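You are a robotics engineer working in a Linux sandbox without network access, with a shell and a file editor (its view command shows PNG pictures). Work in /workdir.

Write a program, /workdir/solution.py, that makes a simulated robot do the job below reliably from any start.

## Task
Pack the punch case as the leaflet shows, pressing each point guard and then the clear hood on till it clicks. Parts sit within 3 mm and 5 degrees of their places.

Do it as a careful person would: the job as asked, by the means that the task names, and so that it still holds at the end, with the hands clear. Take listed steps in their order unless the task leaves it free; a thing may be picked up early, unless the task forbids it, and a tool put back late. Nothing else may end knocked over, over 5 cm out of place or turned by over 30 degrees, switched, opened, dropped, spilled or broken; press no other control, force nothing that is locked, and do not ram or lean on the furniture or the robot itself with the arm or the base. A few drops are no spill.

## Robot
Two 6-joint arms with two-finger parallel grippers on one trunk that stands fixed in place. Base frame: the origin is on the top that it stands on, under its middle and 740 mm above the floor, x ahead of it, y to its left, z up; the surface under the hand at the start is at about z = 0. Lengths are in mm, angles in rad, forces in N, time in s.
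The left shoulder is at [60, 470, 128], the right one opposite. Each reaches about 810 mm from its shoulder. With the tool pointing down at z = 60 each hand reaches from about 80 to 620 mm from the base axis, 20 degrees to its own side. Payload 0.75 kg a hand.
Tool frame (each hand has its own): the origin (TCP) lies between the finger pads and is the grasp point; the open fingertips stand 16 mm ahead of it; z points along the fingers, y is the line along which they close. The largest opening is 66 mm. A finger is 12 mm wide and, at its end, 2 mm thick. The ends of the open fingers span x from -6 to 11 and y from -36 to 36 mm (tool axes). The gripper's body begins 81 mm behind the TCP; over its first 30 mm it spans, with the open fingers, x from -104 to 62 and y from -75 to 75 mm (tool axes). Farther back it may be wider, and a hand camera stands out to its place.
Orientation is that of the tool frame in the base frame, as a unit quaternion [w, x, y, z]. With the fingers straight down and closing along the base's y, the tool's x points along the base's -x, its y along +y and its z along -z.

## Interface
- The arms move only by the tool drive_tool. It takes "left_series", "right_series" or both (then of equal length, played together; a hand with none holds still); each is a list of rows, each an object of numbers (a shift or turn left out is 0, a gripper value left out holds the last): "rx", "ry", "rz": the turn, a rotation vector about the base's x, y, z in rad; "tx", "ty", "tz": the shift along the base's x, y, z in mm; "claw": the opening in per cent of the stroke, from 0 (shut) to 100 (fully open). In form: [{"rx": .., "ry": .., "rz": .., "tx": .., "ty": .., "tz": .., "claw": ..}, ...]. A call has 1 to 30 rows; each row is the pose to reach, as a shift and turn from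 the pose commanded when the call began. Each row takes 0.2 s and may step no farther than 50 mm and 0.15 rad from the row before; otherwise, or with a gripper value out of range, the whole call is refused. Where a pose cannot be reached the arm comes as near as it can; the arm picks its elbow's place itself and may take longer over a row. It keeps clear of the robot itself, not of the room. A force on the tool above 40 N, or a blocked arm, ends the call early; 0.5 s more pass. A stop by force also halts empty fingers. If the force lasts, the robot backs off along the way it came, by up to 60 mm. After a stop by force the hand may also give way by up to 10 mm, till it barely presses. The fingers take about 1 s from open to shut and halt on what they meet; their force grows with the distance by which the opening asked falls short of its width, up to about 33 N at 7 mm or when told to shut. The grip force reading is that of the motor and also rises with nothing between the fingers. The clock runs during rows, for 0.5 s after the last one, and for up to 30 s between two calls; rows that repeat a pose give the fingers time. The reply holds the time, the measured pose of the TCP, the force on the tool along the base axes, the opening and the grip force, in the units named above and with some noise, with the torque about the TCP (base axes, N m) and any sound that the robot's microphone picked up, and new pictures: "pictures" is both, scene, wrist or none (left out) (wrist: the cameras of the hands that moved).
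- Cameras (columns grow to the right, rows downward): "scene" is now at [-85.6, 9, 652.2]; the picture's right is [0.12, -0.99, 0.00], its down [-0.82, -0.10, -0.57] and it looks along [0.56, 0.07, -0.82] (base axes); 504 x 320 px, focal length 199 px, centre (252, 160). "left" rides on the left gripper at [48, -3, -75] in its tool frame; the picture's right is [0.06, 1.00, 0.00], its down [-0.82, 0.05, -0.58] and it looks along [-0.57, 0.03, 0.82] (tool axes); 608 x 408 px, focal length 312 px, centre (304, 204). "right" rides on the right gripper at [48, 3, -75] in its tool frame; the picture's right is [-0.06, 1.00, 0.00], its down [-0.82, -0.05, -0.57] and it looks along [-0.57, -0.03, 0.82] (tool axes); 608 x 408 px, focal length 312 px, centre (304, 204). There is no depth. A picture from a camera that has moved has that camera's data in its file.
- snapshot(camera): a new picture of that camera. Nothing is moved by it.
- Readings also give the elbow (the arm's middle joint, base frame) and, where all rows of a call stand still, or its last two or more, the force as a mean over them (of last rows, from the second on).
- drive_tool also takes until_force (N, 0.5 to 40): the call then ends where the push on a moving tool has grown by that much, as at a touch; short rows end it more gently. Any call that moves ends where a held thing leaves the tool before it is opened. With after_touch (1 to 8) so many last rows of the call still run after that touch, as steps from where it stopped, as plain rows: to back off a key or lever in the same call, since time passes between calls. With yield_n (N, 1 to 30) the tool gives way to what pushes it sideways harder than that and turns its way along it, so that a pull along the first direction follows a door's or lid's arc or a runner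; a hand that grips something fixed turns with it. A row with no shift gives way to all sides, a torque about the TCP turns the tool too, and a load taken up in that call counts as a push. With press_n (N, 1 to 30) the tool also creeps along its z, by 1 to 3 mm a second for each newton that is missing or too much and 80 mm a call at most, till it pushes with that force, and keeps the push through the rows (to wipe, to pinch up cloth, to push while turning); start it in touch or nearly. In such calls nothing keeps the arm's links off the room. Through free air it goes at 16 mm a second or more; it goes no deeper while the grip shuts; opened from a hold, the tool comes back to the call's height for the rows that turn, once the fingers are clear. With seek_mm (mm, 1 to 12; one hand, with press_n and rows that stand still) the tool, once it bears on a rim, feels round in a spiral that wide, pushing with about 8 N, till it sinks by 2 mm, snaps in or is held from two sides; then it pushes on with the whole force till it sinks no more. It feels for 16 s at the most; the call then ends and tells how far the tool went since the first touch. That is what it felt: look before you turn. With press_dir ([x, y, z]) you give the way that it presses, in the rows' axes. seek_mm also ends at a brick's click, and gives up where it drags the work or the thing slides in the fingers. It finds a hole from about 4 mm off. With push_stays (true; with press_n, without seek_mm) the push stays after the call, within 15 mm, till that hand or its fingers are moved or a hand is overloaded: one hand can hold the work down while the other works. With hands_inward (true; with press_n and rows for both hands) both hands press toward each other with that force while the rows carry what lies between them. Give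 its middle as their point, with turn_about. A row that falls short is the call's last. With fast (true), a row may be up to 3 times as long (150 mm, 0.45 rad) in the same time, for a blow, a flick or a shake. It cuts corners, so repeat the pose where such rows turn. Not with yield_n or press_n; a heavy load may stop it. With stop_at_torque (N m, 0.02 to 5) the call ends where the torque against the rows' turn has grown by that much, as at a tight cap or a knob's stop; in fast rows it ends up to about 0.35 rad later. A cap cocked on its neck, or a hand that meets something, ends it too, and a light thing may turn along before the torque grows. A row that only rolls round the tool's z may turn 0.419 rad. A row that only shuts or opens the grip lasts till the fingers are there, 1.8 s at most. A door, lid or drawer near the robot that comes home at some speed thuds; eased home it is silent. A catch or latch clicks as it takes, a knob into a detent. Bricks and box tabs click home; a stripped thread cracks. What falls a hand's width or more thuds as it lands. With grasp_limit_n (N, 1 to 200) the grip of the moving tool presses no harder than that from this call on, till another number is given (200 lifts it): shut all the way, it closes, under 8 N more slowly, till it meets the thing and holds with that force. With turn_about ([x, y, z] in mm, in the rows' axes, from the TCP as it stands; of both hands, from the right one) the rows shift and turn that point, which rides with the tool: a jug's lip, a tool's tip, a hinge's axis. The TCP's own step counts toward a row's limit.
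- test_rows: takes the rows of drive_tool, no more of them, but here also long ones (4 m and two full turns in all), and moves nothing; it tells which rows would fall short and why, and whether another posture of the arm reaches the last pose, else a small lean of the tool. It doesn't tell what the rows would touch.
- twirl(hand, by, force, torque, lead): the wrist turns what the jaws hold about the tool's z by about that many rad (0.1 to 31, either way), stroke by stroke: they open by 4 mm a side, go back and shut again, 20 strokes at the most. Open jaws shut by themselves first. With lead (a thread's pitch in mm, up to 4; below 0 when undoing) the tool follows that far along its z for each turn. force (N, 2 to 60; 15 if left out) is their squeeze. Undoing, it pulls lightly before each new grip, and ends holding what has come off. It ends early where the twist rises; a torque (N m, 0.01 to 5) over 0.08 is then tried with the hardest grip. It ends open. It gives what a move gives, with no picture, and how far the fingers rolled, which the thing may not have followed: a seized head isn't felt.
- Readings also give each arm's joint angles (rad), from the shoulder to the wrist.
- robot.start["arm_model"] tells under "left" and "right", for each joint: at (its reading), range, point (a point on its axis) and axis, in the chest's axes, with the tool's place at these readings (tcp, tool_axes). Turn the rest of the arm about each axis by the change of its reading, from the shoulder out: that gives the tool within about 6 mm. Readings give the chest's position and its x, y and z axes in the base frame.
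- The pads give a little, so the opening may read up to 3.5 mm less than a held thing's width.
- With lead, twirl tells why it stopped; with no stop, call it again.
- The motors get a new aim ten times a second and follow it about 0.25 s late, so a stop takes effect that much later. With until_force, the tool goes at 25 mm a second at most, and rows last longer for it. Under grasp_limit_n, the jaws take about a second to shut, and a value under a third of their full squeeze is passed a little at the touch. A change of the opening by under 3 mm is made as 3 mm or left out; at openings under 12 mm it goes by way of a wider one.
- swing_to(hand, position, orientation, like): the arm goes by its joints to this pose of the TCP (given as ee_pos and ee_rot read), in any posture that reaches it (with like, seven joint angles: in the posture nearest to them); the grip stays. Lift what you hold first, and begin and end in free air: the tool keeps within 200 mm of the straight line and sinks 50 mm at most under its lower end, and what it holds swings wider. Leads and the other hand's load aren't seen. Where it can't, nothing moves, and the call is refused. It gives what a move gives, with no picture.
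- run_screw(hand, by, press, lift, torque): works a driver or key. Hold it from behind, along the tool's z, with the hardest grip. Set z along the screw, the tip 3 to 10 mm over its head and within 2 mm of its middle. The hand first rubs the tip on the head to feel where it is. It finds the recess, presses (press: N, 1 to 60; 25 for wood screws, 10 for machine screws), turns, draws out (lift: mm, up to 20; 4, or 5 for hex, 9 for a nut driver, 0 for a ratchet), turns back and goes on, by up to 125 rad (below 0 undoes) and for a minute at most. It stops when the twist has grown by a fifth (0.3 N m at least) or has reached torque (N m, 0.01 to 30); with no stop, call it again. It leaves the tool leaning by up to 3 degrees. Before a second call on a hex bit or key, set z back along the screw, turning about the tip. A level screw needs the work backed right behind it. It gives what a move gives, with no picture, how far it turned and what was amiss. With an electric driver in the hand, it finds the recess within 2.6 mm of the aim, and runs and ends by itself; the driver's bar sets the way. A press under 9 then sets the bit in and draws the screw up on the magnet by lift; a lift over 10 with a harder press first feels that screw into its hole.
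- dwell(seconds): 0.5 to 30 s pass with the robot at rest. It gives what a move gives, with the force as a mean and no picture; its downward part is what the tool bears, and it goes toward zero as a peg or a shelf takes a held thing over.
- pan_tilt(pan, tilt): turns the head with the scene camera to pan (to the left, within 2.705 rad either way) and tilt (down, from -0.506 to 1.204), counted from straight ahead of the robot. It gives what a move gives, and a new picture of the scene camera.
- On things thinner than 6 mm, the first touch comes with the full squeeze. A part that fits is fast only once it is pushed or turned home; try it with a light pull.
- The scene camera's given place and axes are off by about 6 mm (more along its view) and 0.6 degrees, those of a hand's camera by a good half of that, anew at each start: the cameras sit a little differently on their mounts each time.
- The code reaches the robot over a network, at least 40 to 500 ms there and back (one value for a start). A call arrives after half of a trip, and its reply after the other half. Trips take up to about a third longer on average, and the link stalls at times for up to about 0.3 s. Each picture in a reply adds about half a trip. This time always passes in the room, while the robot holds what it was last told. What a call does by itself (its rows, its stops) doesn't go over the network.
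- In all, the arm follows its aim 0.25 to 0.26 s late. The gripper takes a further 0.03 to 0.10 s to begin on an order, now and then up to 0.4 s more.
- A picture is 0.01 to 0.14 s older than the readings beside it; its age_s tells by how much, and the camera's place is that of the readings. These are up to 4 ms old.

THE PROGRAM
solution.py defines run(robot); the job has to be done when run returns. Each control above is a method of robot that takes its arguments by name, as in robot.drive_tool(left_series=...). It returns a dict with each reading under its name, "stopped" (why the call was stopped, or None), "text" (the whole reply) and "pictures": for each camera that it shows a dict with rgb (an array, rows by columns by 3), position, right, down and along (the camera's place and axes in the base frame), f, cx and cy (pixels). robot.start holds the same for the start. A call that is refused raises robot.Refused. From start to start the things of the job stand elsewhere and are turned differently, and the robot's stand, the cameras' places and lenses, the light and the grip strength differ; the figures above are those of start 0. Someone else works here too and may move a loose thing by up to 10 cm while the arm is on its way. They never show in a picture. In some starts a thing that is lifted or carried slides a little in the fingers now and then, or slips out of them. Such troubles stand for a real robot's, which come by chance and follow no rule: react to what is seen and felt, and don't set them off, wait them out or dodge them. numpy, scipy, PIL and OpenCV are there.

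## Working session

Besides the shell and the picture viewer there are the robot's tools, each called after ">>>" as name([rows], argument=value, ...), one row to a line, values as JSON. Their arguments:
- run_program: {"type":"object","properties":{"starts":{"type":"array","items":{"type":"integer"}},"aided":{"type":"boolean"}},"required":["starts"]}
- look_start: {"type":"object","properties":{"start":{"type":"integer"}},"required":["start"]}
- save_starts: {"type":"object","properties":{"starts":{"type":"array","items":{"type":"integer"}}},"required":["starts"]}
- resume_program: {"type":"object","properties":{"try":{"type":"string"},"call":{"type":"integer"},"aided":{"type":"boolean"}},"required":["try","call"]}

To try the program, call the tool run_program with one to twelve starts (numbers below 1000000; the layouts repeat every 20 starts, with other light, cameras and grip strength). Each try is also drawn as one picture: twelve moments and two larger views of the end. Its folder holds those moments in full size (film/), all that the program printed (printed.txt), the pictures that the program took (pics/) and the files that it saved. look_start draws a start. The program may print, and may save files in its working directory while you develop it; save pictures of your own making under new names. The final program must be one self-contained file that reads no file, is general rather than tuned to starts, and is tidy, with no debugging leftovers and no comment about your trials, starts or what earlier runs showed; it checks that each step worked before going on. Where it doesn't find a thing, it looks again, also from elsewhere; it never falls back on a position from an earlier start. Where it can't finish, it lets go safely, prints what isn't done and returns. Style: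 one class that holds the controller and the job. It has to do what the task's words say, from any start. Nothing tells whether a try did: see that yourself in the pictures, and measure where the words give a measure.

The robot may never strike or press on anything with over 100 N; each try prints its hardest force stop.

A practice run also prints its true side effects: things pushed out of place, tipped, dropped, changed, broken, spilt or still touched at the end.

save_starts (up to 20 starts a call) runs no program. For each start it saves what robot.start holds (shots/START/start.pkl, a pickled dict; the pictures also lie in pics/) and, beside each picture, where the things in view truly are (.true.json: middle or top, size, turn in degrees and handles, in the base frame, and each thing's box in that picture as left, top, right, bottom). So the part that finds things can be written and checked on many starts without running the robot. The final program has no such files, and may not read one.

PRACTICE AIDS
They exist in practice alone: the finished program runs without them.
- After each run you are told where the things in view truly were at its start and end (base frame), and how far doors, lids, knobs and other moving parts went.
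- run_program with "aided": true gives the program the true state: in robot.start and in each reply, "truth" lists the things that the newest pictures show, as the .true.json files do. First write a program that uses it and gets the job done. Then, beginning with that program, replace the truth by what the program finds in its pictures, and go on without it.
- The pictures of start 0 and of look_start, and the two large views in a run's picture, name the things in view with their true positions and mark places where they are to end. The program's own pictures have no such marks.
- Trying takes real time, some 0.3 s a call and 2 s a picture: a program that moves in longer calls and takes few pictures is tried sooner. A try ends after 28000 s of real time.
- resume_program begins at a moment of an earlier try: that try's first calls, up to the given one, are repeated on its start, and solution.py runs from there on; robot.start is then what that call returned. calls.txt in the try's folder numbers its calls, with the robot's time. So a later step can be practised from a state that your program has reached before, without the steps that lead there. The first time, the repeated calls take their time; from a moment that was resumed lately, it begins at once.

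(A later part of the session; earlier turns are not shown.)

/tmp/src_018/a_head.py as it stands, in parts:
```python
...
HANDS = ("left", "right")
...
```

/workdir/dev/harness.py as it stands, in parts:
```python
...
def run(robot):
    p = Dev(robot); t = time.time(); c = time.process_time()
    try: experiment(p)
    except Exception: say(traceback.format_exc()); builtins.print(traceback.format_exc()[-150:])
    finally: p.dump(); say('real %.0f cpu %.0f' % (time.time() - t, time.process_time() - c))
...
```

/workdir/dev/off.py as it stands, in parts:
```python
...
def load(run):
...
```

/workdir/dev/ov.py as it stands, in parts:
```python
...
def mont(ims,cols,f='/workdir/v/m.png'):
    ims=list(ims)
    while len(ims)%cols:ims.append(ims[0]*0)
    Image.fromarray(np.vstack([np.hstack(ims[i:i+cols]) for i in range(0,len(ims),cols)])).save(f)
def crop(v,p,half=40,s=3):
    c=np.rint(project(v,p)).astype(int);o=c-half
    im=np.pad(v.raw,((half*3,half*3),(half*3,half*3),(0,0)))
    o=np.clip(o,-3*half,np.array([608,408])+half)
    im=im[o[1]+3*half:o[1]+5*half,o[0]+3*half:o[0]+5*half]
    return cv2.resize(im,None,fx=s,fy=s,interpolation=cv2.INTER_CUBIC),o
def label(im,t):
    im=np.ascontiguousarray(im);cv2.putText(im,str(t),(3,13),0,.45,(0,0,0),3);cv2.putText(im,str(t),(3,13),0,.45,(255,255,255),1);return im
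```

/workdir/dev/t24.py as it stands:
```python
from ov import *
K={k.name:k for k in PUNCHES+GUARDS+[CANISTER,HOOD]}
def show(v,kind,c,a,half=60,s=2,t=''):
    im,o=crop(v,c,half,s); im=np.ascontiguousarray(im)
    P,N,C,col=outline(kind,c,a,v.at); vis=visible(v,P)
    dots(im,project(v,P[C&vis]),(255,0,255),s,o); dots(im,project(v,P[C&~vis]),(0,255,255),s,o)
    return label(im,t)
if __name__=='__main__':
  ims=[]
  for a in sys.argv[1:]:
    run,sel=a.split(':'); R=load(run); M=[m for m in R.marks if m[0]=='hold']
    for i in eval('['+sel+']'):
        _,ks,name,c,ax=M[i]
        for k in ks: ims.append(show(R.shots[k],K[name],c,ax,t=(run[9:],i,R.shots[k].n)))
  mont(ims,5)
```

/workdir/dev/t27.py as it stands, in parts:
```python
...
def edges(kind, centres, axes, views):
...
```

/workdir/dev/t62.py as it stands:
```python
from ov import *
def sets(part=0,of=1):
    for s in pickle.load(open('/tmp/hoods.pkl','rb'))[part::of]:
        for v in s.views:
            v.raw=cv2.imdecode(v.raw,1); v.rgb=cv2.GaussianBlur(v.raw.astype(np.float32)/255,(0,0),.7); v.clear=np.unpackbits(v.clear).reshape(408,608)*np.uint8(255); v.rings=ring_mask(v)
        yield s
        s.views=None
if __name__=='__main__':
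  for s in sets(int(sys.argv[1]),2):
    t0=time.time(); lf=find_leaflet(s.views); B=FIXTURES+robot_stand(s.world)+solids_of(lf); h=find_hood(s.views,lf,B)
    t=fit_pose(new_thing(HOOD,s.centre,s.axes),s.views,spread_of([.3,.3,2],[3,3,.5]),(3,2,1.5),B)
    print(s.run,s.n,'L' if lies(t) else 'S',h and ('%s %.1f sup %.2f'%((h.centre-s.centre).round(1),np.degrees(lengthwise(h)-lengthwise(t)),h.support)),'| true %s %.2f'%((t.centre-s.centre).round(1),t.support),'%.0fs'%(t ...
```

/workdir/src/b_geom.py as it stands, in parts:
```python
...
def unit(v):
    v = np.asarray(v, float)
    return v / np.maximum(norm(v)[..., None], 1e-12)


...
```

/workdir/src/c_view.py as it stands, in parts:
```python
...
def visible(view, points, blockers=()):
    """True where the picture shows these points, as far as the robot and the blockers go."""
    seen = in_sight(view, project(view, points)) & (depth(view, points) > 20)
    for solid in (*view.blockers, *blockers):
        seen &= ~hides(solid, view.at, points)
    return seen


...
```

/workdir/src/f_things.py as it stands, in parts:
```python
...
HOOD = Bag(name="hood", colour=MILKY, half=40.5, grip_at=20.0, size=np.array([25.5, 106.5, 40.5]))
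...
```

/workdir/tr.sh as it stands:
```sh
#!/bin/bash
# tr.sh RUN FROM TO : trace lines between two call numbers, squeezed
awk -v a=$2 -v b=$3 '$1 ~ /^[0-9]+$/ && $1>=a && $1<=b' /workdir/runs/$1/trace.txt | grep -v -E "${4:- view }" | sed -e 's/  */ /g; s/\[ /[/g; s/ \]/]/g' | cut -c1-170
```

>>> resume_program(try="018_start14", call=704)

```text
start 14: the program ran to its end; ended at 3090 s after 81 calls; force stops 0; side effects: none; picture: runs/023_start14/film.png
truly, at the start (base frame, mm): small order punch middle [264.0, 167.0, 48.0], turned -90.0 degrees; small order punch middle [316.0, 215.0, 48.0], turned -90.0 degrees; medium order punch middle [264.0, 263.0, 48.0], turned -90.0 degrees; medium order punch middle [316.0, 167.0, 48.0], turned -90.0 degrees; large order punch middle [382.0, 164.0, 47.0], turned -118.0 degrees; large order punch middle [365.0, 342.0, 10.0], turned 2.0 degrees; silica gel canister middle [281.0, -136.0, 36.0], turned 113.0 degrees; red point guard middle [153.0, -253.0, 7.0], turned -179.0 degrees; red point guard middle [216.0, -48.0, 19.0], turned -164.0 degrees; yellow point guard middle [193.0, -93.0, 20.0], turned -140.0 degrees; yellow point guard middle [433.0, -195.0, 20.0], turned 134.0 degrees; green point guard middle [249.0, -248.0, 24.0], turned 89.0 degrees; green point guard middle [328.0, -184.0, 24.0], turned -118.0 degrees; clear case hood middle [395.0, -46.0, 38.0], turned -99.0 degrees; case foot middle [290.0, 10.0, 27.0], turned -90.0 degrees; punch case board middle [310.0, 10.0, 11.0], turned -90.0 degrees
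truly, at the end (base frame, mm): small order punch middle [290.0, 68.0, 55.0], turned -119.0 degrees; small order punch middle [290.0, 97.0, 55.0], turned -72.0 degrees; medium order punch middle [290.0, 10.0, 55.0], turned -108.0 degrees; medium order punch middle [290.0, 39.0, 55.0], turned -98.0 degrees; large order punch middle [290.0, -19.0, 55.0], turned -139.0 degrees; large order punch middle [290.0, -48.0, 55.0], turned 110.0 degrees; silica gel canister middle [291.0, -77.0, 44.0], turned 136.0 degrees; red point guard middle [290.0, 68.0, 83.0], turned -55.0 degrees; red point guard middle [290.0, 97.0, 83.0], turned 139.0 degrees; yellow point guard middle [290.0, 39.0, 83.0], turned -92.0 degrees; yellow point guard middle [290.0, 10.0, 83.0], turned -82.0 degrees; green point guard middle [290.0, -48.0, 83.0], turned 111.0 degrees; green point guard middle [290.0, -19.0, 83.0], turned -104.0 degrees; clear case hood middle [134.0, 9.0, 41.0], turned -85.0 degrees; cloth middle [226.0, -670.0, 21.0], its own corners [[136.0, -755.0, 10.0], [136.0, -649.0, 7.0], [304.0, -665.0, 1.0], [238.0, -773.0, 6.0]], 23% lying open
setback: the hood is not between the hands
not done: hood
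```

```bash
cd /workdir; ./tr.sh 023_start14 33 400 " view | IN [0-9] | IN 1[012] "
```

```text
33 hood [107.65 -44.43 37.27] [0.99 -0.17 -0.] yaw -9.5 sup 0.83
33 closed True
33 ROLL w11 [-85. 0. 12.] [0. 32. 7.]
39 settle 0.42 [-0.35 -0.06 -0.02]
41 settle 0.53 [0.43 -0.67 0.08]
42 both (0, 0) [107.54 -45.17 36.81 -0.17 0.] [126.03 60. 40.83] [90.72 -151.47 40.] gap 214.4 [0.3, 0.5, 0.5] [-4.4, -3.3, -0.5]
43 both (0, 18.0) [107.54 -45.17 36.81 -0.17 0.] [123.77 60.45 38.79] [90.53 -150.68 39.57] gap 213.7 [10.8, 13.5, 0.4] [-2.4, -20.1, -0.2]
44 both (18.0, 18.0) [107.54 -45.17 47.78 -0.17 0.] [124.39 60. 43.52] [89.52 -150.64 47.65] gap 213.5 [4.8, 18.0, -3.1] [0.1, -18.2, -3.1]
46 both (18.0, 18.0) [107.54 -45.17 58.75 -0.17 0.] [125.16 59.89 52.26] [89.95 -150.57 59.27] gap 213.5 [18.8, 9.6, -2.0] [-4.5, -18.0, -1.4]
48 both (18.0, 18.0) [107.54 -45.17 69.72 -0.17 0.] [124.66 60.34 60.68] [91.75 -150.27 68.92] gap 213.3 [8.2, 15.1, -5.3] [2.8, -14.5, -1.2]
50 both (18.0, 18.0) [107.54 -45.17 80.69 -0.17 0.] [123.13 60.12 71.42] [92.26 -150.51 81.01] gap 213.1 [-1.6, 22.4, -7.1] [-0.8, -17.1, -2.0]
52 both (18.0, 18.0) [107.54 -45.17 91.66 -0.17 0.] [124.16 60.17 81.54] [92.6 -150.02 94.5] gap 212.9 [4.2, 19.6, -5.8] [0.3, -16.2, -0.9]
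54 both (18.0, 18.0) [107.54 -45.17 102.63 -0.17 0.] [124.09 60.22 91.94] [92.11 -149.97 104.35] gap 213.0 [10.5, 12.9, -4.3] [-1.5, -20.5, -2.0]
56 both (18.0, 18.0) [107.54 -45.17 113.6 -0.17 0.] [123.87 59.92 104.78] [91.89 -150.22 115.73] gap 212.8 [-2.9, 20.4, -8.9] [-2.0, -17.7, -1.5]
58 both (18.0, 18.0) [107.54 -45.17 124.57 -0.17 0.] [125.67 60.01 117.82] [92.14 -149.89 125.55] gap 212.7 [6.1, 18.2, -3.4] [-0.8, -18.4, -2.2]
60 both (18.0, 18.0) [107.54 -45.17 135.54 -0.17 0.] [125.38 60.36 125.43] [90.52 -149.17 138.83] gap 212.8 [7.5, 15.6, -6.4] [-5.3, -20.5, -3.4]
62 both (18.0, 18.0) [107.54 -45.17 146.51 -0.17 0.] [124.36 60.34 135.07] [90.62 -149.4 149.98] gap 213.0 [11.6, 11.9, -2.9] [-4.6, -19.6, -2.0]
64 both (18.0, 18.0) [107.54 -45.17 152. -0.17 0.] [126.88 59.74 143.38] [91.42 -149.71 153.95] gap 212.7 [3.6, 21.4, -6.6] [1.0, -15.7, 0.9]
66 both (18.0, 18.0) [56.2 -33.12 152. -0.12 0.] [72.11 72.51 144.87] [45.86 -138.6 155.77] gap 213.0 [4.3, 17.3, -5.0] [1.6, -16.3, -0.4]
68 both (18.0, 18.0) [4.85 -21.08 152. -0.08 0.] [17.15 85.3 147.74] [0.65 -126.45 157.4] gap 212.6 [6.6, 14.4, -2.6] [5.5, -14.0, 3.3]
70 both (18.0, 18.0) [-46.49 -9.03 152. -0.03 0.] [-38.31 96.69 152.29] [-45.56 -115.94 155.13] gap 212.8 [4.2, 15.1, -1.5] [4.7, -17.2, -0.1]
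72 both (18.0, 18.0) [-85. 0. 152. 0. 0.] [-78. 106.53 150.55] [-81.22 -106.05 156.43] gap 212.7 [9.8, 11.6, 2.4] [3.9, -18.4, 2.1]
74 both (18.0, 18.0) [-85. 0. 108.57 0. 0.] [-85.78 94.25 119.41] [-86.76 -95.45 121.3] gap 189.7 [1.4, -1.4, -2.9] [1.2, 1.5, -1.9]
76 both (9.0, 0) [-85. 0. 76. 0. 0.] [-86.44 121.86 76.15] [-85.3 -122.36 78.] gap 244.2 [-0.9, -0.3, -3.2] [-0.1, -0.2, -1.6]
76 PRINT setback: the hood is not between the hands
76 SETBACK <run_path>.Lost: the hood is not between the hands ['fill', 'upright_hood', 'roll_hood']
77 grip 34.6 -> 34.6 0.0
78 grip 34.6 -> 34.6 0.0
80 PRINT not done: hood
80 real 164 cpu 34
```

```bash
cd /workdir/dev; cat > t64.py <<'E'
from t24 import *
R=load(sys.argv[1]); ims=[]; ns=eval(sys.argv[2])
for k in range(0,len(ns),4):
 for h in HANDS:
  for v in R.shots:
    if v.n in ns[k:k+4] and v.hand==h: ims.append(label(cv2.resize(v.raw[:,30:-30],(320,238),interpolation=cv2.INTER_AREA),(h,v.n)))
mont(ims,4)
E
python3 t64.py 023_start14 "(45,49,57,65,67,69,71,73)"
```

```text
(no output)
```

View /workdir/v/m.png

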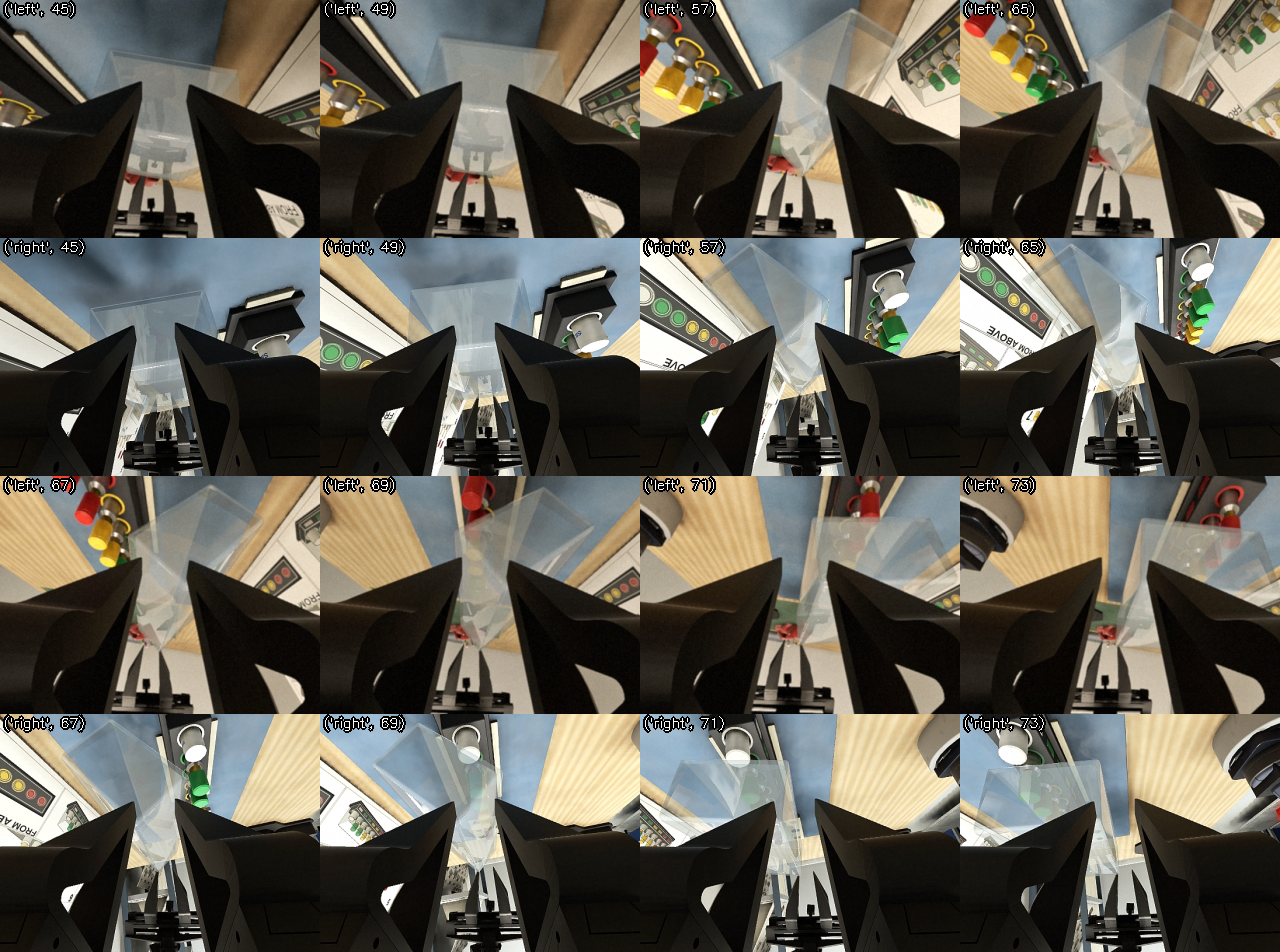

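```bash
cd /workdir/dev; cat t34.py; cat > t65.py <<'E'
from t62 import *
ims=[]; seen=set()
for s in sets():
    k=s.run.split('start')[1]
    if abs(s.axes[2,2])>.5 or k in seen: continue
    seen.add(k); u=s.axes[:,2]*[1,1,0]
    vs=[v for v in s.views if visible(v,s.centre+HOOD.edges[0]@s.axes.T).mean()>.8]
    for sg in (1,-1):
        v=max(vs,key=lambda v:sg*unit(v.at-s.centre)@u); im,o=crop(v,s.centre,105,1.5)
        ims.append(label(im,'%s z.%.2f'%(k,unit(v.at-s.centre)@u)))
mont(ims,4)
E
python3 t65.py
```

```text
from t21 import *
def steps(c,A,views):
    up=A[:,0]*np.sign(A[2,0]); out={-1:[],1:[]}
    for k,v in enumerate(views):
        eye=(v.at-c)@A
        for way in (-1,1):
          for end in (-1,1):
            corner=c+way*40.5*A[:,2]+end*106.5*A[:,1]; d=unit(v.at-corner)
            a,b=way*d@A[:,2],end*d@A[:,1]
            if min(a,b)<.15: continue
            h,o=grid(np.arange(-18,19,3.),(5.,7,9,11)); across=unit(cross(UP,d)); across*=np.sign(-end*across@A[:,1])
            P=np.array([corner+h[:,None]*up+s*o[:,None]*across*.8 for s in (1,-1)])
            F=on_level(v,project(v,P),14); loc=(F-c)@A; g=ground(on_level(v,project(v,P),8))
            ok=(visible(v,P,FIXTURES[2:])&(np.abs(loc[...,1])<103)&(np.abs(loc[...,2])<37)).all(0)&(g[0]==g[1])
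            if ok.sum()<6: continue
            rgb=balanced(v,project(v,P[:,ok])).mean(-1); r=np.log(rgb[0]/rgb[1])
            out[way].append('%d:%.0f(%d,%.0f°)'%(k,100*np.median(r),ok.sum(),np.degrees(np.arctan2(a,b))))
    return out
for run in ('010_start9','014_start9','011_start11','014_start11','011_start14','010_start15','014_start15'):
    R=load(run)
    if run[:3]=='014': m=[m for m in R.marks if m[0]=='hoodside'][0]; c,A=m[3],m[4]
    else: h=world_of(run)[0].hood; c,A=h.centre,h.axes
    o=steps(c*[1,1,0]+37.5*UP,A,R.shots[:20]); print(run,'front',*o[-1],'| back',*o[1])
```

```bash
cd /workdir; ls; ls src dev | head -150; wc -l src/*.py; cat build.sh; cat tr.sh
```

```text
__pycache__
build.sh
dev
pics
runs
shots
solution.py
src
start0
tr.sh
truth.txt
v
dev:
base0.py
carve.py
e1.py
e2.py
e3.py
e4.py
e5.py
e6.py
e7.py
geo0.py
geo1.py
geo2.py
geo3.py
geo4.py
geo5.py
geo6.py
harness.py
kin.py
kin0.py
lg.py
mont.py
off.py
ov.py
plot.py
sub.py
t1.py
t10.py
t11.py
t12.py
t13.py
t14.py
t15.py
t16.py
t17.py
t18.py
t19.py
t2.py
t20.py
t21.py
t22.py
t23.py
t24.py
t25.py
t26.py
t27.py
t28.py
t29.py
t3.py
t30.py
t31.py
t32.py
t33.py
t34.py
t35.py
t36.py
t37.py
t38.py
t39.py
t4.py
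t40.py
t41.py
t42.py
t43.py
t44.py
t45.py
t46.py
t47.py
t48.py
t49.py
t5.py
t50.py
t51.py
t52.py
t53.py
t54.py
t55.py
t56.py
t57.py
t58.py
t59.py
t6.py
t60.py
t61.py
t62.py
t63.py
t64.py
t65.py
t7.py
t8.py
t9.py
trk.py
trk2.py
trk3.py
x_all.py
x_close.py
x_guard.py
x_hood.py
x_late.py
x_late2.py
x_probe.py
x_punch.py
x_survey.py

src:
a_head.py
b_geom.py
c_view.py
d_room.py
e_colour.py
f_things.py
g_find.py
h_grasp.py
m_motion.py
n_look.py
o_stock.py
p_hands.py
r_hood.py
t_job.py
z_run.py
    17 src/a_head.py
   245 src/b_geom.py
   280 src/c_view.py
   118 src/d_room.py
    33 src/e_colour.py
   274 src/f_things.py
   194 src/g_find.py
   104 src/h_grasp.py
   247 src/m_motion.py
   112 src/n_look.py
    89 src/o_stock.py
   281 src/p_hands.py
   111 src/r_hood.py
   136 src/t_job.py
     4 src/z_run.py
  2245 total
#!/bin/bash
# build.sh [experiment]: with an experiment, the development harness is added
cd /workdir
if [ -n "$1" ]; then cat src/[a-y]_*.py dev/harness.py dev/$1.py > solution.py; else cat src/*.py > solution.py; fi
python3 -m py_compile solution.py && wc -l solution.py
#!/bin/bash
# tr.sh RUN FROM TO : trace lines between two call numbers, squeezed
awk -v a=$2 -v b=$3 '$1 ~ /^[0-9]+$/ && $1>=a && $1<=b' /workdir/runs/$1/trace.txt | grep -v -E "${4:- view }" | sed -e 's/  */ /g; s/\[ /[/g; s/ \]/]/g' | cut -c1-170
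```

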